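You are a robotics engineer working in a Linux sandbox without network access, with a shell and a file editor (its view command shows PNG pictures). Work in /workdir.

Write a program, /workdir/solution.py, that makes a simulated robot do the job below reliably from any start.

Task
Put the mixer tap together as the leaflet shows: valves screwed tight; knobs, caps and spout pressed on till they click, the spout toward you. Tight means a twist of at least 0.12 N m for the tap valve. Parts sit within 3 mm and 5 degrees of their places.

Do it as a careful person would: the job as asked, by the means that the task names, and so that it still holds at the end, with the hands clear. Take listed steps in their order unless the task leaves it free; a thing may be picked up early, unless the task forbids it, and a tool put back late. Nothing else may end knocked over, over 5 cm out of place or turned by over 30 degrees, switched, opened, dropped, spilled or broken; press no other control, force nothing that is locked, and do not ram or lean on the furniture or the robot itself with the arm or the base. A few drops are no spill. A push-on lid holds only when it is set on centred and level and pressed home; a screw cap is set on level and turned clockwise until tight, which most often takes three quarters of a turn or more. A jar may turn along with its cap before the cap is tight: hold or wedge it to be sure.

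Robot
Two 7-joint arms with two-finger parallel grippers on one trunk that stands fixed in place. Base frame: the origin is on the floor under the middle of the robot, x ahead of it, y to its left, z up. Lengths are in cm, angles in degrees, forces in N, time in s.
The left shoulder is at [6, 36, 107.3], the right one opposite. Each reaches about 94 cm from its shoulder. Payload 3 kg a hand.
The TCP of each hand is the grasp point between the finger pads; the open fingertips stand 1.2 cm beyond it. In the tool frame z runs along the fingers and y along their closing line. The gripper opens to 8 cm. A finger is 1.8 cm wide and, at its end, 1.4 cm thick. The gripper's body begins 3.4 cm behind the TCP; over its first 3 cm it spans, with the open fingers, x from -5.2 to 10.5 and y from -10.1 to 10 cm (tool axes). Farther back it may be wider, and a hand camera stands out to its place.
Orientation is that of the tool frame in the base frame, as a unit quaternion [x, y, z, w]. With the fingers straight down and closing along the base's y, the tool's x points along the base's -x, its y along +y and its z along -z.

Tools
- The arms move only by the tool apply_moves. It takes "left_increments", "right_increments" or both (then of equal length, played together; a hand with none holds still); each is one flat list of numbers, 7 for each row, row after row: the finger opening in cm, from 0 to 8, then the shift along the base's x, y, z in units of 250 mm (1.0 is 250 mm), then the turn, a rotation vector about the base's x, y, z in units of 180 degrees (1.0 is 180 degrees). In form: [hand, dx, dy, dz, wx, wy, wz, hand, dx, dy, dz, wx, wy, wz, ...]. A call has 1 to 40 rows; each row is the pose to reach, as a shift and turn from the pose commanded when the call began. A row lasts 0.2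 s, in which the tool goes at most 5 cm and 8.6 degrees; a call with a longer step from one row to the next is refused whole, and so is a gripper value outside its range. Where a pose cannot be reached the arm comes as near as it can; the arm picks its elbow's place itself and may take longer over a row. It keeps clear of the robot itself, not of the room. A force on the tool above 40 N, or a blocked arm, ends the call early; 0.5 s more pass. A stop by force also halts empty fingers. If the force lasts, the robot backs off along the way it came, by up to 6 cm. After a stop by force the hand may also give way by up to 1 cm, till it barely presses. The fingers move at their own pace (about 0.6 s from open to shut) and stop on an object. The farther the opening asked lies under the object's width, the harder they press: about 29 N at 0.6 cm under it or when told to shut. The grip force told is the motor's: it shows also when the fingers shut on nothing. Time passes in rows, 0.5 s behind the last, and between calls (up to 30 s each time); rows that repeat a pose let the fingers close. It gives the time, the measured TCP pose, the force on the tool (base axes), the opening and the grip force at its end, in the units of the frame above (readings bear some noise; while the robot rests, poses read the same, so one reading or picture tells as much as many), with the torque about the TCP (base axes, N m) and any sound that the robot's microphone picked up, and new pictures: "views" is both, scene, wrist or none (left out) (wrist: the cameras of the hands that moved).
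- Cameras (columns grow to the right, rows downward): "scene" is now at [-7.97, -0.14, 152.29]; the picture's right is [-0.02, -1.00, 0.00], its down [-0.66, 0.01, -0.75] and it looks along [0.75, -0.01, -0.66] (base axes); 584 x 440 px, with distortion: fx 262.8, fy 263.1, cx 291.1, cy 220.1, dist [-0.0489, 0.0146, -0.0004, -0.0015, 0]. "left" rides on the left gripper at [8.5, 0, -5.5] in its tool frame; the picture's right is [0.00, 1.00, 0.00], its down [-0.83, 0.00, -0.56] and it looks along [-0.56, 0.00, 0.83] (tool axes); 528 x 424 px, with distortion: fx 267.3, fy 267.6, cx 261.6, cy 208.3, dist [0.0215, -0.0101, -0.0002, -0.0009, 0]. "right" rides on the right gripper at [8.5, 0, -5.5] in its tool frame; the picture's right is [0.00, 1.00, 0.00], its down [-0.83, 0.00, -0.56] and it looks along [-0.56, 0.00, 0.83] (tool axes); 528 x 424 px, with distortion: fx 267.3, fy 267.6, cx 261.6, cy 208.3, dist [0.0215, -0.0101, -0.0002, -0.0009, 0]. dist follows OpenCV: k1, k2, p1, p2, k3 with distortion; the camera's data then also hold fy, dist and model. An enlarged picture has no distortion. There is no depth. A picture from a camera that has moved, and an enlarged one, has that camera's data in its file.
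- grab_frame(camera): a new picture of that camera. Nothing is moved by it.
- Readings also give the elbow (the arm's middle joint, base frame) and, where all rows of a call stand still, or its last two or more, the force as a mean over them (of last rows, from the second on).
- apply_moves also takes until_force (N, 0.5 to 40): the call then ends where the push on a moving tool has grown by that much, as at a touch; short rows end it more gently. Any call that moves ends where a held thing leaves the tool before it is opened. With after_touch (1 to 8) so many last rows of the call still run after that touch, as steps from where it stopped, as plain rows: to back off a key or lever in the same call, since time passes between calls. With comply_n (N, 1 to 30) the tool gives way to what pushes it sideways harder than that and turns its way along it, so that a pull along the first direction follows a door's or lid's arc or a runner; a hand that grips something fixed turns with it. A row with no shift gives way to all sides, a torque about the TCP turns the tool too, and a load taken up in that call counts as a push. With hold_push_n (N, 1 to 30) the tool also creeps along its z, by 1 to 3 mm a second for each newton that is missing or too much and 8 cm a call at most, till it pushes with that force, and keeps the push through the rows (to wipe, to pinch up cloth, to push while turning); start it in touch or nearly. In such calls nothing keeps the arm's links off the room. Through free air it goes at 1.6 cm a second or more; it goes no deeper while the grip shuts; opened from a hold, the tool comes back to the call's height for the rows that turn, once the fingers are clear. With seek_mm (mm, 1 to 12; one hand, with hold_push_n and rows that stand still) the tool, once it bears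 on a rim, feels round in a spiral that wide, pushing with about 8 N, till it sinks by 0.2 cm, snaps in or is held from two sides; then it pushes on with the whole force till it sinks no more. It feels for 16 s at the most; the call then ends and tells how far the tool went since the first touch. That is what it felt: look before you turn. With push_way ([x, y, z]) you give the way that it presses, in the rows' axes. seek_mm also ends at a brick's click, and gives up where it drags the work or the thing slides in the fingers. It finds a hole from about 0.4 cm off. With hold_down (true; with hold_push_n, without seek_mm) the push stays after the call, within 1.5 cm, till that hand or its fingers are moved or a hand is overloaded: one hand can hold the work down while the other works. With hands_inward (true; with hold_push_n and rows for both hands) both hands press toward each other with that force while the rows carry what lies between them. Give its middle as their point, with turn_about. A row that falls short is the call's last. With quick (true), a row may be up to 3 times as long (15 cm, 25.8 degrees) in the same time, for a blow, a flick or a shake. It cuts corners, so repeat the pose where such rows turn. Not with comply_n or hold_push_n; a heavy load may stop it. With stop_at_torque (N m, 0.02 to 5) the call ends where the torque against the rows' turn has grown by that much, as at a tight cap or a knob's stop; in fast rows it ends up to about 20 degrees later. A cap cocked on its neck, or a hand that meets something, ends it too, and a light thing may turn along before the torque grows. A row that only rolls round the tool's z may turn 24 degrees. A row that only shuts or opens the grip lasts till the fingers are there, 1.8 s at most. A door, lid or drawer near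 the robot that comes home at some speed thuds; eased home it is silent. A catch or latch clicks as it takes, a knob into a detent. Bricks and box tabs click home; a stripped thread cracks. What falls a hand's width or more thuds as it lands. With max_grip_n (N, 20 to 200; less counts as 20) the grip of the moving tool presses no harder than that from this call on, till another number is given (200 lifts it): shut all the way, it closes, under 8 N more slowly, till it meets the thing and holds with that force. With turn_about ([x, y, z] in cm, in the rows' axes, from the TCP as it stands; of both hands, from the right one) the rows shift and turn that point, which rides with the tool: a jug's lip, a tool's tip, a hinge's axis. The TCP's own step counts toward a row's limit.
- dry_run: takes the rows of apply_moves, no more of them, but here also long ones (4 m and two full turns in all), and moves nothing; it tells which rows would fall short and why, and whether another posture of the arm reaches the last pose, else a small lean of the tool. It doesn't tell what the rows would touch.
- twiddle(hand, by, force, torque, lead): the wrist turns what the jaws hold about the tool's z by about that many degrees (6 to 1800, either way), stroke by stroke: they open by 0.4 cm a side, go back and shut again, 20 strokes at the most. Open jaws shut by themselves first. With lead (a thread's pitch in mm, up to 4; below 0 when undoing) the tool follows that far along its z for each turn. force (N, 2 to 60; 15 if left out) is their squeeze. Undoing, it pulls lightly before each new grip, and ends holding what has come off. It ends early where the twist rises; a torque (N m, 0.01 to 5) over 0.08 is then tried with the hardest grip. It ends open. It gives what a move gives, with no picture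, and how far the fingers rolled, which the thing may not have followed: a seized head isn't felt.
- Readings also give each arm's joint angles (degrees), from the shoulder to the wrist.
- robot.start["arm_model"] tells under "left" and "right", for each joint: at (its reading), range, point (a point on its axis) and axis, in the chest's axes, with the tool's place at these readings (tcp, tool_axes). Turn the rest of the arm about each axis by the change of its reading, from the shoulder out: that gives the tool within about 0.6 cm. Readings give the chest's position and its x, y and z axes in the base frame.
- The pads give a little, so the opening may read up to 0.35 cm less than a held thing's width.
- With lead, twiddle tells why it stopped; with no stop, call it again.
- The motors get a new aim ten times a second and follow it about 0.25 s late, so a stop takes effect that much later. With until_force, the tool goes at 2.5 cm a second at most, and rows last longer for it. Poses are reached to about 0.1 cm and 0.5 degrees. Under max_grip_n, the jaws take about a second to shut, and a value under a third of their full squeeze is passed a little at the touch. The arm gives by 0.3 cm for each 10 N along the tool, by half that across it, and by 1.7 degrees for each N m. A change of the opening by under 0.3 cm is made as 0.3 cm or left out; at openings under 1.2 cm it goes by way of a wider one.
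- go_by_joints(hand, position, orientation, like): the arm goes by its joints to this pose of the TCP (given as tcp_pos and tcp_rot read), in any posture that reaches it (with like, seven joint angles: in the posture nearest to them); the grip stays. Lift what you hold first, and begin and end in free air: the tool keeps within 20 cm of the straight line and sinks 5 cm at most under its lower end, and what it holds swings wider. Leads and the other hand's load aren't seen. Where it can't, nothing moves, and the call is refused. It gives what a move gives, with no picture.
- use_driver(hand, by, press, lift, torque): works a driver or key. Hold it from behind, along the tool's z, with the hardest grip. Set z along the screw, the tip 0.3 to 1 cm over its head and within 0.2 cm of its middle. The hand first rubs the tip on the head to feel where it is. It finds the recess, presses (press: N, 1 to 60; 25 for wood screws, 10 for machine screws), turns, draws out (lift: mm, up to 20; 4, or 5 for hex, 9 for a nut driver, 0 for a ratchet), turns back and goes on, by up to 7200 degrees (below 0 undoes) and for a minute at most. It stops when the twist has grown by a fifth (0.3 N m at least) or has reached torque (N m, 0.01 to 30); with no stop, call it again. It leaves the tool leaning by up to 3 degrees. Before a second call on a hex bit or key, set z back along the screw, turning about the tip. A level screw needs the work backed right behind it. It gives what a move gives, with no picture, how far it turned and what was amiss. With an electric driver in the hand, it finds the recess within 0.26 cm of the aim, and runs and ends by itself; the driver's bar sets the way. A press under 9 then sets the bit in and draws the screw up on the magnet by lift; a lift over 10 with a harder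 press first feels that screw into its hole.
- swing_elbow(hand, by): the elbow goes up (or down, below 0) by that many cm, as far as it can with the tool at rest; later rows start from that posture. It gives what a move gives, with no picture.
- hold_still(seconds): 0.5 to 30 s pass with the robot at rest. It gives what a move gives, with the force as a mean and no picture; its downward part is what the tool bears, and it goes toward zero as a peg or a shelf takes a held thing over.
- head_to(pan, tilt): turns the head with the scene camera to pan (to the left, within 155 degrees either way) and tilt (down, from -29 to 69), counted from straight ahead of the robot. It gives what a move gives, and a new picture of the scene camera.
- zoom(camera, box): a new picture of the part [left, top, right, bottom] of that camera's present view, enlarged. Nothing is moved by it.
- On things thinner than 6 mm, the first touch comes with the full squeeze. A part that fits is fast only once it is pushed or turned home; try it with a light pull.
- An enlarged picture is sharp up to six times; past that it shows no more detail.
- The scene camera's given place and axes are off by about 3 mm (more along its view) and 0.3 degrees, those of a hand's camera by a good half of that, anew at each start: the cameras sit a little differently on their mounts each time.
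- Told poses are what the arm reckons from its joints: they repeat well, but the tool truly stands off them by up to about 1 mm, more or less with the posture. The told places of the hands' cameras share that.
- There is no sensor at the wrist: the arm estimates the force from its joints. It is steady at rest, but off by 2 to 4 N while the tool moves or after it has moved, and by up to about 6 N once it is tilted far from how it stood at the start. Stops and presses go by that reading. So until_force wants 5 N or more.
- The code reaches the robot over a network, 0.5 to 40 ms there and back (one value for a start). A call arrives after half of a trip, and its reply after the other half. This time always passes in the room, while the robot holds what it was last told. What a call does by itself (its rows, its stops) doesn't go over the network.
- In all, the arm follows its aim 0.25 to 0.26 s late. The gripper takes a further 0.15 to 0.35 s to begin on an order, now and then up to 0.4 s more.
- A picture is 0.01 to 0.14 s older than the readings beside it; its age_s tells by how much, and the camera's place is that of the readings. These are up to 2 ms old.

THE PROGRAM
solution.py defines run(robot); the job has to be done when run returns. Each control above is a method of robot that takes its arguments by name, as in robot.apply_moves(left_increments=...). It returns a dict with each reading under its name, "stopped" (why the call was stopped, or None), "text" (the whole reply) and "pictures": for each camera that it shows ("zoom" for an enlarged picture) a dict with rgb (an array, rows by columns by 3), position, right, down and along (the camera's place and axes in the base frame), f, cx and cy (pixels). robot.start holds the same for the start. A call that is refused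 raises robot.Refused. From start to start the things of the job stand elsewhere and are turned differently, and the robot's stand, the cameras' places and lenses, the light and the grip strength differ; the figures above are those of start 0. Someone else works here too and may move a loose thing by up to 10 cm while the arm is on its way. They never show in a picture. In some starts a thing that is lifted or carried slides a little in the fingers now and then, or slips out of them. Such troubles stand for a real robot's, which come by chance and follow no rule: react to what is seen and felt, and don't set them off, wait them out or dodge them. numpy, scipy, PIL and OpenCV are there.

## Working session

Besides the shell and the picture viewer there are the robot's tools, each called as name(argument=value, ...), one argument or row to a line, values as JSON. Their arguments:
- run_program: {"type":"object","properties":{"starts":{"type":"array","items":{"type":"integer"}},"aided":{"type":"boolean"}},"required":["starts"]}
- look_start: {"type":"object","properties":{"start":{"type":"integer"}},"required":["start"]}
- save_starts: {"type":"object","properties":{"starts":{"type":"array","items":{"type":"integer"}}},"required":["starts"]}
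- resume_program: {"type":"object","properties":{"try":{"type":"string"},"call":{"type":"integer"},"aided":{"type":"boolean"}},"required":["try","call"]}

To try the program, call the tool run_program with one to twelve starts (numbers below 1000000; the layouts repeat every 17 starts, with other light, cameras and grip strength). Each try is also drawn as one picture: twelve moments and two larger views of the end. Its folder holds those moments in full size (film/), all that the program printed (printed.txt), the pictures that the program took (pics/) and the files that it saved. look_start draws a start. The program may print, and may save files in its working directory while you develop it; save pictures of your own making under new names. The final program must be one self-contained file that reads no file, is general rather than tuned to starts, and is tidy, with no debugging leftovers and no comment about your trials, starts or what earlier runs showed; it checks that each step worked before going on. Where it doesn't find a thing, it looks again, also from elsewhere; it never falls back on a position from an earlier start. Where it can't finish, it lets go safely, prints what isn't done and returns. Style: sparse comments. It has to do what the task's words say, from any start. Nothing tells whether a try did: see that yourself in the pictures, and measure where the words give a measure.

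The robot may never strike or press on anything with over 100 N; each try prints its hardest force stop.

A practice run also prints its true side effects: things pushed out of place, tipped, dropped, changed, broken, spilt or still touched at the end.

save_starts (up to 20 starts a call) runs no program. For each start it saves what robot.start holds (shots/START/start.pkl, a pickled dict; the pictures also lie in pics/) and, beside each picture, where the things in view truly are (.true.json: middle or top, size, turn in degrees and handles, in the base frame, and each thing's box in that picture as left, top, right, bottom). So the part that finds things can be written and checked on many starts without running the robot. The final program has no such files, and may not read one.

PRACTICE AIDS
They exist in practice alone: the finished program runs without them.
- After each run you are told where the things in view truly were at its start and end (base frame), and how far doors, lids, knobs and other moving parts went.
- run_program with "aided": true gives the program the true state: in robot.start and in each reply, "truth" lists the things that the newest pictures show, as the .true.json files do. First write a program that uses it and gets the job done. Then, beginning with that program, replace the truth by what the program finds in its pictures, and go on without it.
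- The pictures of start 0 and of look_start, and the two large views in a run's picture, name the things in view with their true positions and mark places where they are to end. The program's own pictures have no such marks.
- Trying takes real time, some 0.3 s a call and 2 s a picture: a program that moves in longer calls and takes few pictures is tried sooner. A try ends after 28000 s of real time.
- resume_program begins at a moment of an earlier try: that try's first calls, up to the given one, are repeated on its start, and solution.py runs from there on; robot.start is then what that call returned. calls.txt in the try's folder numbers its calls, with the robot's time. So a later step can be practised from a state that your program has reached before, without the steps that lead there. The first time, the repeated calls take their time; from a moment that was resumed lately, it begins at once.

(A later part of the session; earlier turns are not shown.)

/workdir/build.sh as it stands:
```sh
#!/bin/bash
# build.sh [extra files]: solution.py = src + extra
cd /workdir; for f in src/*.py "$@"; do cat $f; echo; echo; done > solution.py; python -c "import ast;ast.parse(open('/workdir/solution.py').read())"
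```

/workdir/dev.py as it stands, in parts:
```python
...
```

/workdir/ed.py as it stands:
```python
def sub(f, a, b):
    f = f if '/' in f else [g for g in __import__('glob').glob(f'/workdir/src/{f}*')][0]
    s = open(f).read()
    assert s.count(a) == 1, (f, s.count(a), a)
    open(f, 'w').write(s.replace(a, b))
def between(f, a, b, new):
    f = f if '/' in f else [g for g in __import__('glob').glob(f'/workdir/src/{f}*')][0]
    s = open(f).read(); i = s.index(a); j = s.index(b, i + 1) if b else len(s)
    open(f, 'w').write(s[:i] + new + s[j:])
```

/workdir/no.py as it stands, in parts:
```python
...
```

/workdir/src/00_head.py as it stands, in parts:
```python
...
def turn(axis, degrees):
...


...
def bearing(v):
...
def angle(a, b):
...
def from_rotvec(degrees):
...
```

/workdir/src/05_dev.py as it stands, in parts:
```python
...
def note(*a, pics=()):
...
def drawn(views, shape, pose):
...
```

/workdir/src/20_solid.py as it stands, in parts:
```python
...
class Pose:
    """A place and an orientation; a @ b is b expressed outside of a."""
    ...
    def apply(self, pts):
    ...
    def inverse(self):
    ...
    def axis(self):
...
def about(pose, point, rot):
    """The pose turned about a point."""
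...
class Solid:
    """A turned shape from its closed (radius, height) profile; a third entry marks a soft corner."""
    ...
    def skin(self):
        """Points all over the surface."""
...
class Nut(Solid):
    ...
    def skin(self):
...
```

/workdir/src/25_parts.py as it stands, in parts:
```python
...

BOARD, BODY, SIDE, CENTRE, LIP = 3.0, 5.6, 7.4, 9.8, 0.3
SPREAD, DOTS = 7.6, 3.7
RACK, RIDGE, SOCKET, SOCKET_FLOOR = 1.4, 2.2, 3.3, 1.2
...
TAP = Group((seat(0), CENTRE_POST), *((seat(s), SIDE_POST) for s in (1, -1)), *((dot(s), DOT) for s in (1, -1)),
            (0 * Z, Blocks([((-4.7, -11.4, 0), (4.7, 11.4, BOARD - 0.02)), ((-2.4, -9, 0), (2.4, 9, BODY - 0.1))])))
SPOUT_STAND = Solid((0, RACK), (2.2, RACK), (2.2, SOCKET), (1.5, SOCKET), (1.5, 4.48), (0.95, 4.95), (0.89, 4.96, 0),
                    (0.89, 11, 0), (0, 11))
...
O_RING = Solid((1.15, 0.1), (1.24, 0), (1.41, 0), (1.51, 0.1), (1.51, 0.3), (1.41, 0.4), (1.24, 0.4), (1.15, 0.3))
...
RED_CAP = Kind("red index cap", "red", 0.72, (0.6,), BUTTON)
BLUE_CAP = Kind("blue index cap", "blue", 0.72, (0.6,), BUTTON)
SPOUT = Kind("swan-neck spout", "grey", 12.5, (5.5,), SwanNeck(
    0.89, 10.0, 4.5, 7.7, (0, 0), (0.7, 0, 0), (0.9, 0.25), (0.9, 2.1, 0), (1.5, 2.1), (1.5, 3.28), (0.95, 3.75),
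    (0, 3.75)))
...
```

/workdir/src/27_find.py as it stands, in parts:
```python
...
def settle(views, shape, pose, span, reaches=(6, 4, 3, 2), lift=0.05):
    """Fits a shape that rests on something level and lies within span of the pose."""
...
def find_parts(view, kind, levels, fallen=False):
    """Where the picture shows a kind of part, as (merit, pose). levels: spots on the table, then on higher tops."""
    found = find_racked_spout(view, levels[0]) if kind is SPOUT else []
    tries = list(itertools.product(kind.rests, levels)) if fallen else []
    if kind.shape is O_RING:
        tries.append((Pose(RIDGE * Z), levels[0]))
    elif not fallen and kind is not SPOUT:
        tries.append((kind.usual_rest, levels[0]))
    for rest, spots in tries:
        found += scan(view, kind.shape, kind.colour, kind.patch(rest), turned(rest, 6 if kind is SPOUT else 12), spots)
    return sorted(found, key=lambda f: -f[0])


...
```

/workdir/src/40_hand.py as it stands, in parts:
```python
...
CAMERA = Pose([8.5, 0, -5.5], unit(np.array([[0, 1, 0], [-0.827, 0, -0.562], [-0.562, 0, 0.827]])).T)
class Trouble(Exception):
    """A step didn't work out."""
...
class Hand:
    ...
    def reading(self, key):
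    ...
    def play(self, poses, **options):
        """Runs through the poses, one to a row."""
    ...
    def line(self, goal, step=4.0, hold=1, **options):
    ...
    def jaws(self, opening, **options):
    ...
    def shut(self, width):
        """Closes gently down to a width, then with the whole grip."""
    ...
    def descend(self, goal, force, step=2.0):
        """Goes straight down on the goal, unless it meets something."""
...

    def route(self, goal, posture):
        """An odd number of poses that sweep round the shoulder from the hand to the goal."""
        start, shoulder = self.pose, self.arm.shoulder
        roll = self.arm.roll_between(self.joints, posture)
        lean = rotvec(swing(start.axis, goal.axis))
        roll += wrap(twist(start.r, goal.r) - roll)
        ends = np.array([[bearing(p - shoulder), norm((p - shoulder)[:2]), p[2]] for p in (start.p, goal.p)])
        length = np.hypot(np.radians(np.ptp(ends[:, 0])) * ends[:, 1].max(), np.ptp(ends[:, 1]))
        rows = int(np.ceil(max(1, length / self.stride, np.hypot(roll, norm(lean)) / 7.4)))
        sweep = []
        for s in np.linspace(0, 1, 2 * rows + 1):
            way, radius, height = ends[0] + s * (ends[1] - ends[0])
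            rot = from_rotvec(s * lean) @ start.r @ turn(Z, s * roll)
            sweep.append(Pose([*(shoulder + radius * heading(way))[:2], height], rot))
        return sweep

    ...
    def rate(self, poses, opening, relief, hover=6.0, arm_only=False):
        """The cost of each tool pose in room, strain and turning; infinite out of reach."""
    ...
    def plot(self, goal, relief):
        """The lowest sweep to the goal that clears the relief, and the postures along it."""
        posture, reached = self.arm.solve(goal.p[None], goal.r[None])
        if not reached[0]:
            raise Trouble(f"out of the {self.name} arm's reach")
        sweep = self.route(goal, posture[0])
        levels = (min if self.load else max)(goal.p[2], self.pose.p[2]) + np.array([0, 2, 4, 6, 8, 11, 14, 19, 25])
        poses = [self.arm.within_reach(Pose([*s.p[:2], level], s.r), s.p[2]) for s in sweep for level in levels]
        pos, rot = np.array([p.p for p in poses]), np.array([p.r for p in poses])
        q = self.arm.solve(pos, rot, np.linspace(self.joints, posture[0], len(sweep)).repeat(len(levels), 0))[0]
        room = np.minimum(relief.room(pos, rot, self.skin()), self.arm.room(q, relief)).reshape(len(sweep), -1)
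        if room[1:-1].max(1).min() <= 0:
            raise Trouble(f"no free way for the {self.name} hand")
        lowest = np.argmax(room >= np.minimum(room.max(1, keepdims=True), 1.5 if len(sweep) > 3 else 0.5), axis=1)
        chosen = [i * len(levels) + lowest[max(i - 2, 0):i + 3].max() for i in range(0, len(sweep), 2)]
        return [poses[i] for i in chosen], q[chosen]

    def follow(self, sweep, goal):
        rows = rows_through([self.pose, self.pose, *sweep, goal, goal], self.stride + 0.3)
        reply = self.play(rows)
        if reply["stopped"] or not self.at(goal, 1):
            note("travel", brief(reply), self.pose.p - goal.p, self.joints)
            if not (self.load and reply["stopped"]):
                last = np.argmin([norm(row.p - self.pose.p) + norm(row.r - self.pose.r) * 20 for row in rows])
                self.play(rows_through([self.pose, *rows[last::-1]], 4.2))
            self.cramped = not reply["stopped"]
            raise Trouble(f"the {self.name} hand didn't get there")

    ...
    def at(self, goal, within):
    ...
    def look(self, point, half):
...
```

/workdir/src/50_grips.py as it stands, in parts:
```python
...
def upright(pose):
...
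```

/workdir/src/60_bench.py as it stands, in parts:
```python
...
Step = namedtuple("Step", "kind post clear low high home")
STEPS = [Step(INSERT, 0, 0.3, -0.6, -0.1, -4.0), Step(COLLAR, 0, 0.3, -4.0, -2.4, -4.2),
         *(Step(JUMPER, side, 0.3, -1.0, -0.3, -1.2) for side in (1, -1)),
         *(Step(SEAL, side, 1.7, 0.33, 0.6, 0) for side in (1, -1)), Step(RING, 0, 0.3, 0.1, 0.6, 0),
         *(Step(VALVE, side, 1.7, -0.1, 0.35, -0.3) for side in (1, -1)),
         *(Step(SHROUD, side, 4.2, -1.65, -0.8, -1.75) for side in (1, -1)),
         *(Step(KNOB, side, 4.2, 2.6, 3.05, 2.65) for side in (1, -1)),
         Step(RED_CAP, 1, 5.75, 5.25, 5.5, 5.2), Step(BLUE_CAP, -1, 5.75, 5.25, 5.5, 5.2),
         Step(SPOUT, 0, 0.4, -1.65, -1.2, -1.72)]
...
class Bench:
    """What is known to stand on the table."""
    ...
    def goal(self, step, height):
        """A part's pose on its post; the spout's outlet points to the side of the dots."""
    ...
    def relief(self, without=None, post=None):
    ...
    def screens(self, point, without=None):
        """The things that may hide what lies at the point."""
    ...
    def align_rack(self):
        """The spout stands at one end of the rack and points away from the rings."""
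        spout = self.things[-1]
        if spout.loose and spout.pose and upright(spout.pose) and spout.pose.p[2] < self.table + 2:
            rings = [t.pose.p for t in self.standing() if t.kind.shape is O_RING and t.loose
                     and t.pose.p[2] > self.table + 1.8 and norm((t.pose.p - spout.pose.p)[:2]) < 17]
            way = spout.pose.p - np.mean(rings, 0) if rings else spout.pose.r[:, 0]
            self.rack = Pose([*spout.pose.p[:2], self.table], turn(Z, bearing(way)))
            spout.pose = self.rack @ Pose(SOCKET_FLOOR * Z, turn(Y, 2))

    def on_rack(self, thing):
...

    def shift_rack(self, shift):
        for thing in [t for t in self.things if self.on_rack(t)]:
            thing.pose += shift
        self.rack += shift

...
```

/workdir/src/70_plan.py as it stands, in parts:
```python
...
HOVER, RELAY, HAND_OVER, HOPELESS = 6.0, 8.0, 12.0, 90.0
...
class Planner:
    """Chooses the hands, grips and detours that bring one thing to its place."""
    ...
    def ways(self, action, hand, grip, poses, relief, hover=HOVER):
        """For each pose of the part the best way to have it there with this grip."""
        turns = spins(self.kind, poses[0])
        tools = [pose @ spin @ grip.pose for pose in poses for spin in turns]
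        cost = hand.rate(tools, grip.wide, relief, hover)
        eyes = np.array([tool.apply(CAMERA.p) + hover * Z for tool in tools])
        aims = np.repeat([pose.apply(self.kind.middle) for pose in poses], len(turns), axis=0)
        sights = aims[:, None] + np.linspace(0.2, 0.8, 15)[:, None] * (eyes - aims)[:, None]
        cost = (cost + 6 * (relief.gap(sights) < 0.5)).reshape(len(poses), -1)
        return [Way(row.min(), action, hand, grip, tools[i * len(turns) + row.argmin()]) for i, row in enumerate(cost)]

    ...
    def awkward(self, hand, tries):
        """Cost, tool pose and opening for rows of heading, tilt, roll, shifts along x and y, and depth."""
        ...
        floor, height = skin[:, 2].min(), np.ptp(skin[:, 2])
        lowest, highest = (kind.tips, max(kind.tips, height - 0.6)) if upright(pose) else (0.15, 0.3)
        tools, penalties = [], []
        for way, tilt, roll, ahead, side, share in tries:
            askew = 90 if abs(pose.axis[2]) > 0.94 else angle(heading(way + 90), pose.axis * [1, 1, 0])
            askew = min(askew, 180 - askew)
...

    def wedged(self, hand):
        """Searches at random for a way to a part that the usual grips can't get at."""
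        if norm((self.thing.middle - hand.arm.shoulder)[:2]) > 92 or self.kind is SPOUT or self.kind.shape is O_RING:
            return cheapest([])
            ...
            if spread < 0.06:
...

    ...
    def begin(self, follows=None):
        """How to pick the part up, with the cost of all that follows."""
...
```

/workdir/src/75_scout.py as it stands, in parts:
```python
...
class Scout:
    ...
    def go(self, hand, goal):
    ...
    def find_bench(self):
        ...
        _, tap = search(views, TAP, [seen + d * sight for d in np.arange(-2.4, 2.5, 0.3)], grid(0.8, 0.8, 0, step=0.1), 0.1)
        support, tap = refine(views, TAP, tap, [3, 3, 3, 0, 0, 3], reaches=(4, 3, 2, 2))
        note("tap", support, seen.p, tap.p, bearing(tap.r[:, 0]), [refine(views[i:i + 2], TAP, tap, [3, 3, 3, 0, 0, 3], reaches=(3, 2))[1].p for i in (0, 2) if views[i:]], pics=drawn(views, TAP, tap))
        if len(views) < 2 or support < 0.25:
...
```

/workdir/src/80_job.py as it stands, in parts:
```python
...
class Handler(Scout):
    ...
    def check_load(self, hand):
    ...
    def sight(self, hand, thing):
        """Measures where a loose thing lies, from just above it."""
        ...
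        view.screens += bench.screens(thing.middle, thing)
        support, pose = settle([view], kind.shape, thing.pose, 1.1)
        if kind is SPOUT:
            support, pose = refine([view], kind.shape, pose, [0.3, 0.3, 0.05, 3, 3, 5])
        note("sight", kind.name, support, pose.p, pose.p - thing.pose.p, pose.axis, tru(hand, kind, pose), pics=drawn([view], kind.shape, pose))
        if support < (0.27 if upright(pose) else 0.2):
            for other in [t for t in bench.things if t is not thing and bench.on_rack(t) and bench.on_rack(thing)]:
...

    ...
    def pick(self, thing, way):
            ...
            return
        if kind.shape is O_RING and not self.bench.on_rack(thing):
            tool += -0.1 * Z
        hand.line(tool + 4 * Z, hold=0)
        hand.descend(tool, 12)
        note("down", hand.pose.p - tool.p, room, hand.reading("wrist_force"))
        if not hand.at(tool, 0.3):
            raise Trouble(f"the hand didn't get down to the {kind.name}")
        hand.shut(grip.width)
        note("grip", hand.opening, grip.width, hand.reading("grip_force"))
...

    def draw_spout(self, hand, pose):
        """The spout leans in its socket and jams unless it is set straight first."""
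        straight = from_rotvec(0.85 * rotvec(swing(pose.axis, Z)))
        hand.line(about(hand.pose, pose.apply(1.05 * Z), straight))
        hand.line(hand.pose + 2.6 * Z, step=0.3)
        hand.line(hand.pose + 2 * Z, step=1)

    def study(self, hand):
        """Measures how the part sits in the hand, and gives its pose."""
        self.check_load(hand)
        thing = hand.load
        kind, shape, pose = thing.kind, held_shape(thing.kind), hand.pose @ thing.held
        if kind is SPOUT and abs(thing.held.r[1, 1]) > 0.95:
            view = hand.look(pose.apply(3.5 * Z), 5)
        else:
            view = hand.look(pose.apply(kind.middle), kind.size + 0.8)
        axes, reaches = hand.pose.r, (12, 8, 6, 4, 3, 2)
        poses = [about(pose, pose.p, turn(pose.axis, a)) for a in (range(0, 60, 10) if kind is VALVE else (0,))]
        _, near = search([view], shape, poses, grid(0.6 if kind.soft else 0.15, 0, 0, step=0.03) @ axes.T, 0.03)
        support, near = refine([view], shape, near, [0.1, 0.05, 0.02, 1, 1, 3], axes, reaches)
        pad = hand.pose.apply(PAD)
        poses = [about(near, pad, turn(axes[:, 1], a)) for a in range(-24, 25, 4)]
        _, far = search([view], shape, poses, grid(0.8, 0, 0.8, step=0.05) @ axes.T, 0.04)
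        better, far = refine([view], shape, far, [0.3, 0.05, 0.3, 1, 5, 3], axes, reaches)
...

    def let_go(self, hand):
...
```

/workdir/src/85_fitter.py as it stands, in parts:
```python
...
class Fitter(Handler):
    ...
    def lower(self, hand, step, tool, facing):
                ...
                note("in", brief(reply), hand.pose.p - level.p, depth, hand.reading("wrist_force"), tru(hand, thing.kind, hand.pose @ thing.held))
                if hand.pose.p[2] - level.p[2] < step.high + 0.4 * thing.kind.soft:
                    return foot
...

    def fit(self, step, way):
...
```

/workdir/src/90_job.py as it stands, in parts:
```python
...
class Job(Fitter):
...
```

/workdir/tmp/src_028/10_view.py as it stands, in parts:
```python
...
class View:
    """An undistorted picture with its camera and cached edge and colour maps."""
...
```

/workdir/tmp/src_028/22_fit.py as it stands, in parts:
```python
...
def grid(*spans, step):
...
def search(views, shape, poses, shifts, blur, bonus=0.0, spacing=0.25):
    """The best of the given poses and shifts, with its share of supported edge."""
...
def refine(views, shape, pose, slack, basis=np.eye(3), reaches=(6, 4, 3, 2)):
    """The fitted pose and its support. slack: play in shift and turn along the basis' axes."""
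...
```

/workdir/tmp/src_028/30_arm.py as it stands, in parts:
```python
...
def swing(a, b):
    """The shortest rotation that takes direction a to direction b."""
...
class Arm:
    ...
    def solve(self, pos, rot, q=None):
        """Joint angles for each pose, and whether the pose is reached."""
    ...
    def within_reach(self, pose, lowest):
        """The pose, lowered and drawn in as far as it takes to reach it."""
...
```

```bash
cd /workdir && python - <<'EOF'
from ed import *
sub('25','BOARD, BODY, SIDE, CENTRE, LIP = 3.0, 5.6, 7.4, 9.8, 0.3','BOARD, BODY, SIDE, CENTRE, LIP = 3.0, 5.6, 7.42, 9.84, 0.3')
sub('75','''        support, tap = refine(views, TAP, tap, [3, 3, 3, 0, 0, 3], reaches=(4, 3, 2, 2))
''','''        support, tap = max((refine(views, TAP, tap + dz * Z, [3, 3, 3, 0, 0, 3], reaches=(4, 3, 3, 2, 2, 2))
                            for dz in (-0.4, -0.2, 0, 0.2, 0.4)), key=lambda fit: fit[0])
''')
sub('60','Step(RED_CAP, 1, 5.75, 5.25, 5.5, 5.2), Step(BLUE_CAP, -1, 5.75, 5.25, 5.5, 5.2),','Step(RED_CAP, 1, 5.75, 5.25, 5.58, 5.2), Step(BLUE_CAP, -1, 5.75, 5.25, 5.58, 5.2),')
sub('60','''            spout.pose = self.rack @ Pose(SOCKET_FLOOR * Z, turn(Y, 2))
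''','''            if angle(spout.pose.r[:, 0], self.rack.r[:, 0]) > 20:
                spout.pose = self.rack @ Pose(SOCKET_FLOOR * Z, turn(Y, 2))
            for ring in [t for t in self.things if t.kind.shape is O_RING and self.on_rack(t)]:
                ring.pose = Pose(ring.pose.p, swing(Z, ring.pose.axis) @ self.rack.r)
''')
sub('60','''    def shift_rack(self, shift):''','''    def over_ridge(self, thing, tool):
        """Whether jaws that close on a racked ring reach over the ridge that it lies on."""
        return (thing.kind.shape is O_RING and self.on_rack(thing)
                and abs(tool.r[:, 1] @ self.rack.r[:, 0]) > (0.12 if thing.kind.soft else 0.6))

    def shift_rack(self, shift):''')
sub('70','''        cost = hand.rate(tools, grip.wide, relief, hover)
''','''        cost = hand.rate(tools, grip.wide, relief, hover)
        if poses[0] is self.thing.pose:
            cost += [8 * self.bench.over_ridge(self.thing, tool) for tool in tools]
''')
sub('70',' > 92 or self.kind is SPOUT or self.kind.shape is O_RING:',' > 92 or self.kind is SPOUT:')
sub('70','''        lowest, highest = (kind.tips, max(kind.tips, height - 0.6)) if upright(pose) else (0.15, 0.3)
''','''        lowest, highest = (kind.tips, max(kind.tips, height - 0.6)) if upright(pose) else (0.15, 0.3)
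        if kind.shape is O_RING:
            lowest, highest = 0.06, max(0.06, height / 2 - 0.1)
''')
sub('80','''        if kind.shape is O_RING and not self.bench.on_rack(thing):
            tool += -0.1 * Z
        hand.line(tool + 4 * Z, hold=0)
        hand.descend(tool, 12)
        note("down", hand.pose.p - tool.p, room, hand.reading("wrist_force"))
        if not hand.at(tool, 0.3):
            raise Trouble(f"the hand didn't get down to the {kind.name}")
''','''        if kind.shape is O_RING:
            tool += (0.1 if self.bench.over_ridge(thing, tool) else -0.12) * Z
        hand.line(tool + 4 * Z, hold=0)
        hand.land(tool)
        note("down", hand.pose.p - tool.p, room, hand.reading("wrist_force"), self.bench.over_ridge(thing, tool))
        if not hand.at(tool, 0.35):
            raise Trouble(f"the hand didn't get down to the {kind.name}")
''')
sub('40','''    def route(self, goal, posture):''','''    def land(self, goal):
        """Goes down on the goal, slowly at the end, and eases off if the fingertips rest on something."""
        rows = [goal + h * Z for h in (2, 1, 0.5, 0.25, 0.1, 0, 0)]
        if not self.play(rows, until_force=12)["stopped"] and self.pose.p[2] > goal.p[2] + 0.09:
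            self.line(self.pose + (self.pose.p[2] - goal.p[2]) * Z)

    def route(self, goal, posture):''')
between('40','''        poses = [self.arm.within_reach(Pose([*s.p[:2], level], s.r), s.p[2])''','''    def follow(''','''        guess, options = np.linspace(self.joints, posture[0], len(sweep)).repeat(len(levels), 0), []
        for drawn_in in (False, True):
            poses = [self.arm.within_reach(Pose([*s.p[:2], level], s.r), level if drawn_in else s.p[2])
                     for s in sweep for level in levels]
            pos, rot = np.array([p.p for p in poses]), np.array([p.r for p in poses])
            q = self.arm.solve(pos, rot, guess)[0]
            room = np.minimum(relief.room(pos, rot, self.skin()), self.arm.room(q, relief)).reshape(len(sweep), -1)
            lowest = np.argmax(room >= np.minimum(room.max(1, keepdims=True), 1.5 if len(sweep) > 3 else 0.5), axis=1)
            chosen = [i * len(levels) + lowest[max(i - 2, 0):i + 3].max() for i in range(0, len(sweep), 2)]
            options.append((room[1:-1].max(1).min(), [poses[i] for i in chosen], q[chosen]))
            if options[-1][0] >= 1:
                break
        room, poses, q = max(options, key=lambda option: option[0])
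        if room <= 0:
            raise Trouble(f"no free way for the {self.name} hand")
        return poses, q

''')
sub('85','''                if hand.pose.p[2] - level.p[2] < step.high + 0.4 * thing.kind.soft:''','''                if hand.pose.p[2] - level.p[2] < max(depth + 0.2, step.high + 0.4 * thing.kind.soft):''')
sub('80','''        support, pose = settle([view], kind.shape, thing.pose, 1.1)
        if kind is SPOUT:
            support, pose = refine([view], kind.shape, pose, [0.3, 0.3, 0.05, 3, 3, 5])
''','''        support, pose = settle([view], kind.shape, thing.pose, 1.1)
        if kind is SPOUT and upright(pose):
            support, pose = max((refine([view], kind.shape, about(pose, pose.p, turn(Z, a)), [0.3, 0.3, 0.05, 3, 3, 5])
                                 for a in range(-20, 21, 4)), key=lambda fit: fit[0])
''')
EOF
cat > x8.py <<'EOF'
import pickle
def true_pose(job):
    T={t['name']:t for t in job.hands[0].readings['truth']}
    return T
def run(robot):
    s=pickle.load(open('/workdir/shots/6/start.pkl','rb')); robot.start['pictures']=s['pictures']
    job=Job(robot); h=job.hands[1]; job.hands[1].mount=Pose(MNT[:3],from_rotvec(MNT[3:])).inverse()@CAMERA
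    b=job.bench=Bench(Pose([76,5,74.0]))
    for st in STEPS[:-1]:
        t=next(t for t in b.things if t.kind is st.kind and t.loose); t.step=st; t.pose=b.goal(st,st.home)
    t=b.things[-1]; b.rack=Pose([84.8,-19.3,74],turn(Z,18)); t.pose=b.rack@Pose(SOCKET_FLOOR*Z,turn(Y,2))
    SOCK=Solid((0,RACK),(2.2,RACK),(2.2,SOCKET),(0,SOCKET)); out=[]
    p=Planner(b,job.hands,STEPS[-1],t); way=p.begin(); planned=t.pose; h.grip=way.grip.wide
    job.go(h,way.tool+HOVER*Z)
    for lean,side in ((-.3,0),(-2,0),(1.5,0),(3,0),(1.5,2),(1.5,-2),(3,3),(-.3,2),(0,0),(4.5,0)):
        job.sight(h,t); tool=t.pose@planned.inverse()@way.tool
        h.line(tool+4*Z); h.land(tool); h.shut(way.grip.width); start=h.pose; pose=t.pose
        rot=turn(b.rack.r[:,0],side)@turn(b.rack.r[:,1],-lean)@swing(pose.axis,Z)
        h.line(about(h.pose,pose.apply(1.05*Z),rot)); P1=h.pose
        h.line(h.pose+2.6*Z,step=.3); h.line(h.pose+2*Z,step=1)
        now=h.pose@start.inverse()@pose
        v=h.look(now.apply(2*Z),5); v.screens.append((now,SPOUT.shape))
        along=now@Pose(-SOCKET_FLOOR*Z); stay=Pose([*pose.p[:2],74])
        res=[search([v],SOCK,[P],grid(.4,.4,.4,step=.1),.05) for P in (along,stay)]
        r=robot.grab_frame(camera='right'); T={x['name']:x for x in r['truth']}
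        print(lean,side,'sight',pose.axis.round(3),round(bearing(pose.r[:,0]),1),'along/stay',[round(x[0],2) for x in res],{k:(np.round(x['centre'],1).tolist(),x['tilt']) for k,x in T.items() if 'board' in k or 'neck' in k},h.reading('wrist_force'))
        note('lift',lean,pics=drawn([v],SOCK,res[0][1])+drawn([v],SOCK,res[1][1]))
        out.append((dict(rgb=v.rgb.astype(np.uint8),pos=v.pos,axes=v.axes,f=v.f,c=v.c),now.p,now.r,pose.p))
        h.line(P1+2.8*Z,step=1); h.descend(P1,10,.3); h.line(start); h.jaws(2.4); h.jaws(way.grip.wide); h.line(tool+HOVER*Z)
    pickle.dump(out,open('lifts.pkl','wb'))
EOF
grep " mount right" runs/031_start23/notes.txt | sed -E 's/.*\[(.*)\]/\1/' | awk '{print "MNT=np.array(["$1","$2","$3","$4","$5","$6"])"}' >> x8.py; tail -1 x8.py; ./build.sh x8.py; python tmp/p1.py 7 | head -1
```

```text
MNT=np.array([0.115,-0.29,-0.098,0.151,-0.,-0.014])
7 right fit 7.999999999999981 [ 80.935 -24.911  92.482] [75.297  4.969 99.122]
```

resume_program(
  try="031_start23",
  call=497,
  aided=true,
)

```text
start 23: the program ran to its end; ended at 1556 s after 161 calls; force stops 0; side effects: none; picture: runs/032_start23/film.png
truly, at the start (base frame, cm): valve seal middle [70.6, -24.0, 76.4], turned 171.0 degrees; valve seal middle [75.5, -24.8, 76.4], turned 171.0 degrees; spout ring middle [80.5, -25.5, 76.4], turned 171.0 degrees; spout collar middle [83.1, -14.2, 74.6], turned 142.0 degrees; flow insert middle [58.9, 46.6, 74.8], turned -135.0 degrees; washer jumper middle [66.7, 15.4, 75.4], turned -30.0 degrees; valve shroud middle [67.0, 25.6, 76.1], turned -11.0 degrees; washer jumper middle [62.5, -4.7, 75.4], turned 142.0 degrees; valve shroud middle [87.6, -5.1, 76.1], turned 109.0 degrees; tap valve middle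 [83.7, 35.3, 75.1], turned 43.0 degrees; tap knob middle [73.0, 32.6, 75.5], turned 157.0 degrees; red index cap middle [86.6, 22.4, 74.8], turned 174.0 degrees; tap valve middle [62.3, 7.7, 75.1], turned -136.0 degrees; tap knob middle [79.9, 24.2, 75.5], turned 142.0 degrees; blue index cap middle [55.3, -4.6, 74.7], turned -144.0 degrees; swan-neck spout middle [89.6, -27.0, 83.1], turned 81.0 degrees
truly, at the end (base frame, cm): spout collar middle [76.0, 5.0, 80.2], turned 141.0 degrees; flow insert middle [76.0, 5.0, 80.6], turned -166.0 degrees; washer jumper middle [76.1, -2.6, 81.6], turned -45.0 degrees; valve shroud middle [76.0, 12.5, 81.7], turned 19.0 degrees; washer jumper middle [76.0, 12.7, 81.6], turned 160.0 degrees; valve shroud middle [76.0, -2.6, 81.7], turned 138.0 degrees; tap valve middle [76.0, -2.6, 83.3], turned 67.0 degrees; tap knob middle [76.0, 12.6, 85.5], turned 141.0 degrees; red index cap middle [76.0, 12.6, 87.3], turned 175.0 degrees; tap valve middle [76.0, 12.6, 83.3], turned 120.0 degrees; tap knob middle [76.0, -2.6, 85.6], turned 171.0 degrees; blue index cap middle [76.0, -2.6, 87.3], turned -158.0 degrees; swan-neck spout middle [89.4, -19.2, 83.1], turned 92.0 degrees; parts board middle [78.3, -21.6, 75.7], turned -70.0 degrees; leaflet middle [104.0, 9.4, 87.3], turned -92.0 degrees; igniter button cap middle [61.0, 65.6, 75.6], turned 180.0 degrees
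-0.3 0 sight [0.016 0.    1.   ] 4.2 along/stay [np.float64(0.04), np.float64(0.45)] {'swan-neck spout': ([89.0, -19.0, 87.7], 1), 'parts board': ([78.0, -21.6, 75.7], 0)} [ 0.2  1.5 -1.3]
-2 0 sight [0.003 0.007 1.   ] 3.3 along/stay [np.float64(0.37), np.float64(0.08)] {'swan-neck spout': ([89.4, -18.9, 87.6], 3), 'parts board': ([78.1, -21.4, 80.4], 1)} [ 1.9  2.8 -2.2]
1.5 0 sight [-0.004  0.006  1.   ] 3.5 along/stay [np.float64(0.05), np.float64(0.35)] {'swan-neck spout': ([89.0, -19.1, 87.8], 0), 'parts board': ([78.0, -21.4, 75.7], 0)} [ 1.1  2.1 -0.1]
3 0 sight [-0.007  0.006  1.   ] 3.4 along/stay [np.float64(0.08), np.float64(0.39)] {'swan-neck spout': ([88.8, -19.2, 87.9], 1), 'parts board': ([77.9, -21.5, 75.7], 0)} [ 1.   2.5 -0.5]
1.5 2 sight [-0.007  0.006  1.   ] 3.5 along/stay [np.float64(0.41), np.float64(0.07)] {'swan-neck spout': ([88.9, -19.4, 87.8], 2), 'parts board': ([77.9, -21.7, 80.1], 3)} [ 1.   2.2 -3.8]
1.5 -2 sight [-0.004  0.009  1.   ] 3.2 along/stay [np.float64(0.4), np.float64(0.07)] {'swan-neck spout': ([88.8, -18.9, 87.8], 2), 'parts board': ([77.8, -21.3, 80.0], 2)} [ 1.   2.5 -1.4]
3 3 sight [-0.007  0.003  1.   ] 2.9 along/stay [np.float64(0.42), np.float64(0.07)] {'swan-neck spout': ([88.8, -19.6, 87.8], 3), 'parts board': ([77.8, -21.4, 79.8], 5)} [ 1.8  2.7 -2.9]
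-0.3 2 sight [-0.014  0.007  1.   ] 2.2 along/stay [np.float64(0.38), np.float64(0.07)] {'swan-neck spout': ([89.2, -19.4, 87.5], 3), 'parts board': ([77.9, -21.5, 80.2], 3)} [ 0.8  1.9 -1.4]
0 0 sight [-0.012  0.005  1.   ] 2.0 along/stay [np.float64(0.16), np.float64(0.01)] {'swan-neck spout': ([89.9, -19.1, 87.4], 8), 'parts board': ([80.2, -21.4, 78.1], 10)} [ 1.6  1.9 -3.2]
4.5 0 sight [ 0.008 -0.002  1.   ] 2.4 along/stay [np.float64(0.08), np.float64(0.4)] {'swan-neck spout': ([89.1, -19.2, 87.9], 2), 'parts board': ([78.4, -21.6, 75.7], 0)} [1.8 2.3 0.2]
```

```bash
cd /workdir && python - <<'EOF'
s=open('x8.py').read()
s=s.replace("for lean,side in ((-.3,0),(-2,0),(1.5,0),(3,0),(1.5,2),(1.5,-2),(3,3),(-.3,2),(0,0),(4.5,0)):","for lean,side,amp in ((2.5,0,2),(2.5,2,2),(2.5,-2,2),(2.5,1,2),(2.5,-1,2),(2.5,2,3),(2.5,-2,3),(2.5,0,3),(2.5,1,0),(2.5,-1,0),(1,1.5,2),(4,1.5,2)):")
s=s.replace("@swing(pose.axis,Z)","@turn(b.rack.r[:,1],-np.degrees(pose.axis@b.rack.r[:,0]))")
s=s.replace("h.line(h.pose+2.6*Z,step=.3); h.line(h.pose+2*Z,step=1)","h.play([about(P1,pose.apply(1.05*Z),turn(b.rack.r[:,0],amp*np.sin(i*np.pi/4)))+i/32*2.7*Z for i in [*range(33),32]])")
s=s.replace("grid(.4,.4,.4,step=.1)","grid(.3,.3,.2,step=.1)").replace("print(lean,side,","print(lean,side,amp,").replace("h.line(P1+2.8*Z,step=1); ","").replace("round(x[0],2)","round(float(x[0]),2)")
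open('x8.py','w').write(s)
EOF
./build.sh x8.py
```

```text
(no output)
```

resume_program(
  try="031_start23",
  call=497,
  aided=true,
)

```text
start 23: the program crashed; ended at 1388 s after 30 calls; force stops 0; side effects: none; picture: runs/033_start23/film.png
truly, at the start (base frame, cm): valve seal middle [70.6, -24.0, 76.4], turned 171.0 degrees; valve seal middle [75.5, -24.8, 76.4], turned 171.0 degrees; spout ring middle [80.5, -25.5, 76.4], turned 171.0 degrees; spout collar middle [83.1, -14.2, 74.6], turned 142.0 degrees; flow insert middle [58.9, 46.6, 74.8], turned -135.0 degrees; washer jumper middle [66.7, 15.4, 75.4], turned -30.0 degrees; valve shroud middle [67.0, 25.6, 76.1], turned -11.0 degrees; washer jumper middle [62.5, -4.7, 75.4], turned 142.0 degrees; valve shroud middle [87.6, -5.1, 76.1], turned 109.0 degrees; tap valve middle [83.7, 35.3, 75.1], turned 43.0 degrees; tap knob middle [73.0, 32.6, 75.5], turned 157.0 degrees; red index cap middle [86.6, 22.4, 74.8], turned 174.0 degrees; tap valve middle [62.3, 7.7, 75.1], turned -136.0 degrees; tap knob middle [79.9, 24.2, 75.5], turned 142.0 degrees; blue index cap middle [55.3, -4.6, 74.7], turned -144.0 degrees; swan-neck spout middle [89.6, -27.0, 83.1], turned 81.0 degrees
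truly, at the end (base frame, cm): spout collar middle [76.0, 5.0, 80.2], turned 141.0 degrees; valve shroud middle [76.0, 12.5, 81.7], turned 19.0 degrees; valve shroud middle [76.0, -2.6, 81.7], turned 138.0 degrees; tap knob middle [76.0, 12.6, 85.5], turned 141.0 degrees; red index cap middle [76.0, 12.6, 87.3], turned 175.0 degrees; tap knob middle [76.0, -2.6, 85.6], turned 171.0 degrees; blue index cap middle [76.0, -2.6, 87.3], turned -158.0 degrees; swan-neck spout middle [116.9, -13.2, 75.3], turned -120.0 degrees; parts board middle [77.9, -21.6, 75.7], turned -71.0 degrees; leaflet middle [104.0, 9.4, 87.3], turned -92.0 degrees; igniter button cap middle [61.0, 65.6, 75.6], turned 180.0 degrees; hob knob middle [61.2, 55.2, 75.2], turned -110.0 degrees; battery middle [61.0, 74.2, 76.5], turned -180.0 degrees
2.5 0 2 sight [0.016 0.002 1.   ] 4.1 along/stay [0.09, 0.38] {'swan-neck spout': ([88.7, -19.1, 86.0], 2), 'parts board': ([78.0, -21.5, 75.7], 0)} [-0.1  3.3  0.4]
2.5 2 2 sight [0.004 0.001 1.   ] 2.9 along/stay [0.07, 0.42] {'swan-neck spout': ([88.4, -19.5, 85.6], 4), 'parts board': ([77.9, -21.6, 75.7], 0)} [ 0.4  2.2 -0.7]
Traceback (most recent call last):
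  File "solution.py", line 2496, in run
    job.sight(h,t); tool=t.pose@planned.inverse()@way.tool
    ~~~~~~~~~^^^^^
  File "solution.py", line 1966, in sight
    self.lose(thing, "is no longer where it was")
    ~~~~~~~~~^^^^^^^^^^^^^^^^^^^^^^^^^^^^^^^^^^^^
  File "solution.py", line 1941, in lose
    raise Trouble(f"the {thing.kind.name} {why}")
<run_path>.Trouble: the swan-neck spout is no longer where it was
```

```bash
cd /workdir && python - <<'EOF'
s=open('x8.py').read()
s=s.replace("+i/32*2.7*Z for i in [*range(33),32]])","+i/24*1.6*Z for i in [*range(25),24]])")
s=s.replace("((2.5,0,2),(2.5,2,2),(2.5,-2,2)","((2.5,2,2),(2.5,-2,2),(2.5,2,0),(2.5,-2,0)")
open('x8.py','w').write(s)
EOF
./build.sh x8.py
```

```text
(no output)
```

resume_program(
  try="031_start23",
  call=497,
  aided=true,
)

```text
start 23: the program ran to its end; ended at 1624 s after 184 calls; force stops 0; side effects: none; picture: runs/034_start23/film.png
truly, at the start (base frame, cm): valve seal middle [70.6, -24.0, 76.4], turned 171.0 degrees; valve seal middle [75.5, -24.8, 76.4], turned 171.0 degrees; spout ring middle [80.5, -25.5, 76.4], turned 171.0 degrees; spout collar middle [83.1, -14.2, 74.6], turned 142.0 degrees; flow insert middle [58.9, 46.6, 74.8], turned -135.0 degrees; washer jumper middle [66.7, 15.4, 75.4], turned -30.0 degrees; valve shroud middle [67.0, 25.6, 76.1], turned -11.0 degrees; washer jumper middle [62.5, -4.7, 75.4], turned 142.0 degrees; valve shroud middle [87.6, -5.1, 76.1], turned 109.0 degrees; tap valve middle [83.7, 35.3, 75.1], turned 43.0 degrees; tap knob middle [73.0, 32.6, 75.5], turned 157.0 degrees; red index cap middle [86.6, 22.4, 74.8], turned 174.0 degrees; tap valve middle [62.3, 7.7, 75.1], turned -136.0 degrees; tap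 knob middle [79.9, 24.2, 75.5], turned 142.0 degrees; blue index cap middle [55.3, -4.6, 74.7], turned -144.0 degrees; swan-neck spout middle [89.6, -27.0, 83.1], turned 81.0 degrees
truly, at the end (base frame, cm): spout collar middle [76.0, 5.0, 80.2], turned 141.0 degrees; valve shroud middle [76.0, 12.5, 81.7], turned 19.0 degrees; valve shroud middle [76.0, -2.6, 81.7], turned 138.0 degrees; tap knob middle [76.0, 12.6, 85.5], turned 141.0 degrees; red index cap middle [76.0, 12.6, 87.3], turned 175.0 degrees; tap knob middle [76.0, -2.6, 85.6], turned 171.0 degrees; blue index cap middle [76.0, -2.6, 87.3], turned -158.0 degrees; swan-neck spout middle [88.5, -19.5, 83.1], turned 90.0 degrees; parts board middle [77.4, -21.8, 75.7], turned -71.0 degrees; leaflet middle [104.0, 9.4, 87.3], turned -92.0 degrees; igniter button cap middle [61.0, 65.6, 75.6], turned 180.0 degrees; hob knob middle [61.2, 55.2, 75.2], turned -110.0 degrees; battery middle [61.0, 74.2, 76.5], turned -180.0 degrees
2.5 2 2 sight [0.015 0.    1.   ] 4.2 along/stay [0.25, 0.45] {'swan-neck spout': ([88.9, -19.4, 84.6], 2), 'parts board': ([77.9, -21.6, 75.7], 0)} [ 1.6  3.  -1.4]
2.5 -2 2 sight [ 0.016 -0.001  1.   ] 1.9 along/stay [0.22, 0.39] {'swan-neck spout': ([88.6, -19.2, 85.0], 2), 'parts board': ([77.9, -21.6, 75.7], 0)} [ 0.6  1.9 -0.9]
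2.5 2 0 sight [ 0.012 -0.003  1.   ] 1.7 along/stay [0.4, 0.26] {'swan-neck spout': ([88.8, -19.6, 84.7], 3), 'parts board': ([78.0, -21.7, 76.6], 5)} [ 1.1  3.3 -2.8]
2.5 -2 0 sight [ 0.006 -0.002  1.   ] 1.7 along/stay [0.25, 0.38] {'swan-neck spout': ([88.5, -19.2, 84.8], 2), 'parts board': ([77.8, -21.7, 75.7], 0)} [ 0.1  2.6 -1.2]
2.5 1 2 sight [ 0.003 -0.     1.   ] 2.5 along/stay [0.24, 0.39] {'swan-neck spout': ([88.6, -19.5, 84.8], 2), 'parts board': ([77.8, -21.8, 75.7], 0)} [ 0.   3.3 -0.7]
2.5 -1 2 sight [-0.002  0.001  1.   ] 1.9 along/stay [0.22, 0.4] {'swan-neck spout': ([88.5, -19.3, 84.9], 1), 'parts board': ([77.7, -21.9, 75.7], 0)} [-0.3  3.4  0. ]
2.5 2 3 sight [-0.001  0.002  1.   ] 1.8 along/stay [0.25, 0.44] {'swan-neck spout': ([88.6, -19.8, 84.3], 2), 'parts board': ([77.8, -21.8, 75.7], 0)} [ 0.6  3.3 -0.4]
2.5 -2 3 sight [0.001 0.006 1.   ] 0.7 along/stay [0.23, 0.45] {'swan-neck spout': ([88.8, -19.4, 84.8], 2), 'parts board': ([77.7, -21.9, 75.7], 0)} [ 0.9  2.  -0.3]
2.5 0 3 sight [0.006 0.006 1.   ] 1.3 along/stay [0.22, 0.48] {'swan-neck spout': ([88.6, -19.4, 84.9], 1), 'parts board': ([77.7, -21.6, 75.7], 0)} [ 1.6  2.7 -0.2]
2.5 1 0 sight [0.003 0.005 1.   ] 1.0 along/stay [0.25, 0.4] {'swan-neck spout': ([88.6, -19.6, 84.9], 2), 'parts board': ([77.7, -21.7, 75.7], 0)} [ 1.9  2.2 -0.4]
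2.5 -1 0 sight [0.001 0.001 1.   ] 1.4 along/stay [0.23, 0.38] {'swan-neck spout': ([88.5, -19.4, 84.9], 1), 'parts board': ([77.6, -21.7, 75.7], 0)} [ 0.9  2.3 -1.4]
1 1.5 2 sight [ 0.009 -0.001  1.   ] 1.6 along/stay [0.21, 0.42] {'swan-neck spout': ([88.7, -19.6, 84.7], 2), 'parts board': ([77.7, -21.7, 75.7], 0)} [1.8 2.1 0.6]
4 1.5 2 sight [ 0.009 -0.     1.   ] 1.1 along/stay [0.24, 0.46] {'swan-neck spout': ([88.2, -19.8, 84.9], 2), 'parts board': ([77.4, -21.8, 75.7], 0)} [ 1.6  1.7 -0.5]
```

```bash
cd /workdir && python - <<'EOF'
from ed import *
between('80','    def draw_spout(self','    def study(','''    def draw_spout(self, hand, pose):
        """The spout jams in its socket and lifts the rack, unless it is tipped back and rocked."""
        start, centre, thing = hand.pose, pose.apply(1.05 * Z), hand.load
        tipped = about(start, centre, turn(pose.r[:, 1], -2) @ swing(pose.axis, Z))
        hand.line(tipped)
        hand.play([about(tipped, centre, turn(pose.r[:, 0], 2 * np.sin(i * np.pi / 4))) + i / 12 * Z
                   for i in (*range(33), 32)])
        self.check_load(hand)
        if pose.p[2] < self.bench.table + 2:
            lifted = hand.pose @ thing.held
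            view = hand.look(lifted.apply(2 * Z), 5)
            view.screens.append((lifted, SPOUT.shape))
            along, stays = (search([view], SPOUT_SOCKET, [p], grid(0.3, 0.3, 0.2, step=0.1), 0.05)[0]
                            for p in (lifted, Pose(pose.p)))
            note("rack", along, stays, pics=[(view,)])
            if along > max(stays, 0.12):
                hand.descend(tipped, 10, 0.3)
                hand.line(start)
                self.let_go(hand)
                raise Trouble("the rack came up with the spout")
        hand.line(hand.pose + 2 * Z, step=1)

''')
sub('25','''SPOUT_STAND = ''','''SPOUT_SOCKET = Solid((0, RACK - SOCKET_FLOOR), (2.2, RACK - SOCKET_FLOOR), (2.2, SOCKET - SOCKET_FLOOR),
                     (0, SOCKET - SOCKET_FLOOR))
SPOUT_STAND = ''')
EOF
python no.py 031_start11 152-260 | grep -v "found\|mark\|onward\|fly \|seated" | cut -c1-150 | head -40; grep -h -A4 "held valve seal" runs/031_start{9,22,23,7}/notes.txt | grep " in \[" | sed -E 's/ +/ /g; s/the force on.*got/U/' | cut -c1-170
```

```text
152 sight washer jumper 0.51 [67.22 8.55 74.34] [0.03 -0.08 -0.02] [-0. -0. 1.] TRUE d[0.17 0.04 -0.39] tilt 0
153 down [-0.02 0.01 0.02] 1.5 [0.4 1.1 0.4]
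154 grip 0.46 0.6 37.8
156 held washer jumper 0.46 [0.33 0. 2.89] 0.36 [0.45 0.00 2.89] [-0.09 0.00 -0.99] 0.58 [0.25 -0.00 3.14] [-0.10 0.00 -0.99] TRUE d[0.31 0. -0.31] ti
157 slid [0.10 -0. -0.24]
159 in [] [0.01 0.02 -1.01] -1.0 [5.5 -0.4 -0.1] TRUE d[0.02 0.07 -0.1] tilt 3
160 after washer jumper 0.45 0.88 [0.09 0.03 -1.34] [-0.00 -0.00 1.] TRUE d[0.15 0.07 -0.27] tilt 0
162 plan valve seal 7.91 ('left', 11.99, False) q=[-2, 0] t=536
163 sight valve seal 0.44 [61.91 -24.40 76.40] [0.14 0.12 -0.15] [0. -0. 1.] TRUE d[0.08 0.01 -0.21] tilt 0
164 down [0.01 0.02 -0.03] 0.75 [0.6 1. -0.9]
165 grip 0.18 3.02 38.1
166 TROUBLE the jaws didn't close on the valve seal
167 plan valve seal 7.88 ('left', 11.99, False) q=[0, 0] t=570
168 sight valve seal 0.55 [62.65 -25.34 76.34] [0.73 -0.93 -0.06] [0. -0. 1.] TRUE d[0.04 0.04 -0.14] tilt 0
169 replan -1.0 0.75
170 plan valve seal 11.46 ('right', 0.0, False) q=[0, 0] t=590
175 sight valve seal 0.33 [67.00 -24.63 76.49] [-0.65 -0.04 -0.06] [0. 0. 1.] TRUE d[0.2 0.04 -0.3] tilt 0
176 down [0.04 0.03 -0.04] 0.75 [-1.1 -1.1 -0.6]
177 grip 0.18 3.02 37.9
178 TROUBLE the jaws didn't close on the valve seal
179 plan valve seal 11.33 ('right', 0.0, False) q=[0, 1] t=645
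180 sight valve seal 0.21 [66.40 -23.90 76.50] [-0.59 0.73 0.01] [0. 0. 1.] TRUE d[0.39 0.31 -0.51] tilt 24
181 TROUBLE the valve seal is no longer where it was
182 hunt [66.97 -23.98 74.36] ['valve seal', 'valve seal', 'spout ring', 'swan-neck spout']
183 maybe valve seal 0.68 [62.60 -25.29 75.98] [0. 0. 1.]
184 fallen valve seal 0.45 [62.68 -25.30 76.46] 0.24 TRUE d[0.02 0.01 -0.07] tilt 0
186 maybe spout ring 0.60 [72.01 -23.43 76.75] [0. 0. 1.]
189 fallen spout ring 0.34 [72.05 -23.42 76.44] 0.67 TRUE d[0.05 -0.07 -0.05] tilt 0
191 maybe valve seal 0.51 [66.75 -23.6 74.56] [-0. -0. 1.]
194 fallen valve seal 0.51 [66.74 -23.60 76.19] 24.36 TRUE d[0.05 0. 0.] tilt 24
198 hunt [56.96 -31.97 74.36] ['swan-neck spout']
199 maybe swan-neck spout 0.38 [81.46 -21.79 83.07] [0.04 0.00 0.99]
202 fallen swan-neck spout 0.50 [81.33 -21.57 83.01] 1.63 TRUE d[0.01 0.01 -0.03] tilt 2
204 plan valve seal 14.42 ('right', 0.0, False) q=[0, 30] t=880
207 sight valve seal 0.48 [62.69 -25.32 76.24] [0.00 -0.01 -0.01] [-0.00 -0.00 1.] TRUE d[0.01 0.02 -0.05] tilt 0
208 neighbour valve seal 0.58 [-0.00 -0.05 -0.00] TRUE d[0.06 0.06 0.01] tilt 24
209 down [-0.06 0.04 -0.07] 0.5 [-1.1 -0.2 0.3]
210 grip 1.26 3.02 37.9
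212 held valve seal 1.26 [0.05 0. 1.15] 0.41 [0.05 -0.00 1.15] [-0.00 -0. -1.] 0.43 [-0.10 -0.00 1.27] [0.00 -0. -1.] TRUE d[0.04 0.07 -0.01] tilt 0 x
213 plan valve seal 0.32 ('left', 0.0, False) q=[0, 0] t=947
126 in [] [ 0.002 -0.013 0.291] 0.33 [-0.3 0.7 0.3] TRUE d[-0.01 -0.06 0.01] tilt 2
136 in [] [0.026 0.017 0.309] 0.335 [0.8 0.9 0.6] TRUE d[-0.05 -0.11 -0.01] tilt 1
113 in [] [0.026 0.089 0.363] 0.396 [0.6 1.7 2.4] TRUE d[-0.07 -0.04 -0.01] tilt 1
128 in [] [ 0.066 -0.016 0.312] 0.33 [0.3 0.4 0.3] TRUE d[-0.11 -0.11 -0.05] tilt 0
119 in [] [0.021 0.013 0.307] 0.36 [ 0.2 -0.2 -0.5] TRUE d[-0.02 0.17 0.14] tilt 0
152 in ["stopped in row 6 (right hand): U"] [ 0.038 -0.072 0.391] 0.355 [0.2 1.6 1.1] TRUE d[-0.06 -0.03 -0.14] tilt 1
106 in [] [-0.026 -0.057 0.416] 0.33 [-1.8 -1.7 3.6] TRUE d[-0. -0.02 -0.18] tilt 14
120 in [] [0.035 0.068 0.292] 0.33 [-3.9 0.4 0.2] TRUE d[ 0.03 -0.05 -0.06] tilt 0
```

```bash
cd /workdir && cat > tmp/p2.py <<'EOF'
import sys; sys.path.insert(0,'/workdir')
from dev import *
import json,glob,re
note=lambda *a,**k:None
def tapviews(run):
    N=open(run+'/notes.txt').read(); M={m[0]:np.array(m[1].split(),float) for m in re.findall(r'mount (\w+) \[(.*?)\]',N)}
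    m=re.search(r' tap ([\d.]+) \[(.*?)\] \[(.*?)\] (\S+)',N); tap=Pose(np.array(m[3].split(),float),turn(Z,float(m[4])))
    V=[]
    for f in sorted(glob.glob(run+'/pics/*_zoom.json'))[6:]:
        j=json.load(open(f))
        if j['position'][2]>140: continue
        v=View(dict(j,rgb=cv2.imread(f[:-4]+'png')[...,::-1])); x=M['left' if len(V)<2 else 'right']
        cam=Pose(v.pos,Rotation.from_matrix(v.axes.T).as_matrix())@CAMERA.inverse()@Pose(x[:3],from_rotvec(x[3:])).inverse()@CAMERA
        v.pos,v.axes=cam.p,cam.r.T; V.append(v)
        if len(V)==4: break
    return V,tap
if __name__=='__main__':
  for run in sorted(glob.glob('/workdir/runs/031*')+glob.glob('/workdir/runs/028*')+glob.glob('/workdir/runs/030*')):
    V,tap=tapviews(run)
    F=[refine(V,TAP,tap+dz*Z,[3,3,3,0,0,3],reaches=(4,3,3,2,2,2)) for dz in (-.4,-.2,0,.2,.4)]
    print(run[-11:],round(tap.p[2],2),' '.join(f'{s:.2f}:{p.p[2]:.2f}' for s,p in F),max(F,key=lambda f:f[0])[1].p[2].round(2),flush=True)
EOF
timeout 500 python tmp/p2.py
```

```text
028_start17 74.19 0.41:73.93 0.42:73.96 0.39:74.24 0.38:74.25 0.38:74.26 73.96
028_start19 74.05 0.42:73.96 0.43:74.01 0.43:74.02 0.43:74.03 0.43:74.03 74.03
028_start20 74.05 0.36:73.78 0.37:74.03 0.38:74.07 0.37:74.08 0.37:74.10 74.07
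028_start21 73.97 0.40:73.94 0.41:73.98 0.41:73.99 0.41:74.14 0.41:74.16 74.14
028_start22 74.06 0.43:73.93 0.43:74.03 0.43:74.06 0.43:74.06 0.41:74.11 74.03
028_start23 74.01 0.42:73.88 0.45:74.06 0.45:74.08 0.45:74.08 0.45:74.09 74.08
/030_start0 74.1 0.43:73.92 0.43:74.06 0.43:74.08 0.43:74.09 0.43:74.10 74.09
/030_start1 74.08 0.34:73.86 0.38:74.11 0.38:74.13 0.38:74.13 0.38:74.15 74.13
/030_start3 74.12 0.38:73.96 0.39:74.11 0.39:74.17 0.39:74.18 0.39:74.18 74.11
/030_start8 74.09 0.39:73.93 0.39:74.07 0.39:74.14 0.39:74.15 0.38:74.17 74.14
031_start11 74.36 0.44:74.11 0.44:74.14 0.44:74.14 0.43:74.19 0.29:74.49 74.11
031_start21 73.95 0.39:73.88 0.40:73.98 0.41:74.00 0.41:74.08 0.41:74.15 74.08
031_start22 74.04 0.41:73.89 0.42:74.02 0.42:74.08 0.41:74.09 0.41:74.12 74.02
031_start23 73.95 0.42:73.90 0.44:74.01 0.44:74.05 0.44:74.07 0.44:74.08 74.05
/031_start7 74.07 0.42:73.98 0.44:74.10 0.44:74.10 0.44:74.10 0.44:74.11 74.11
/031_start9 74.0 0.44:73.93 0.44:73.97 0.44:74.02 0.44:74.04 0.44:74.07 73.97
```

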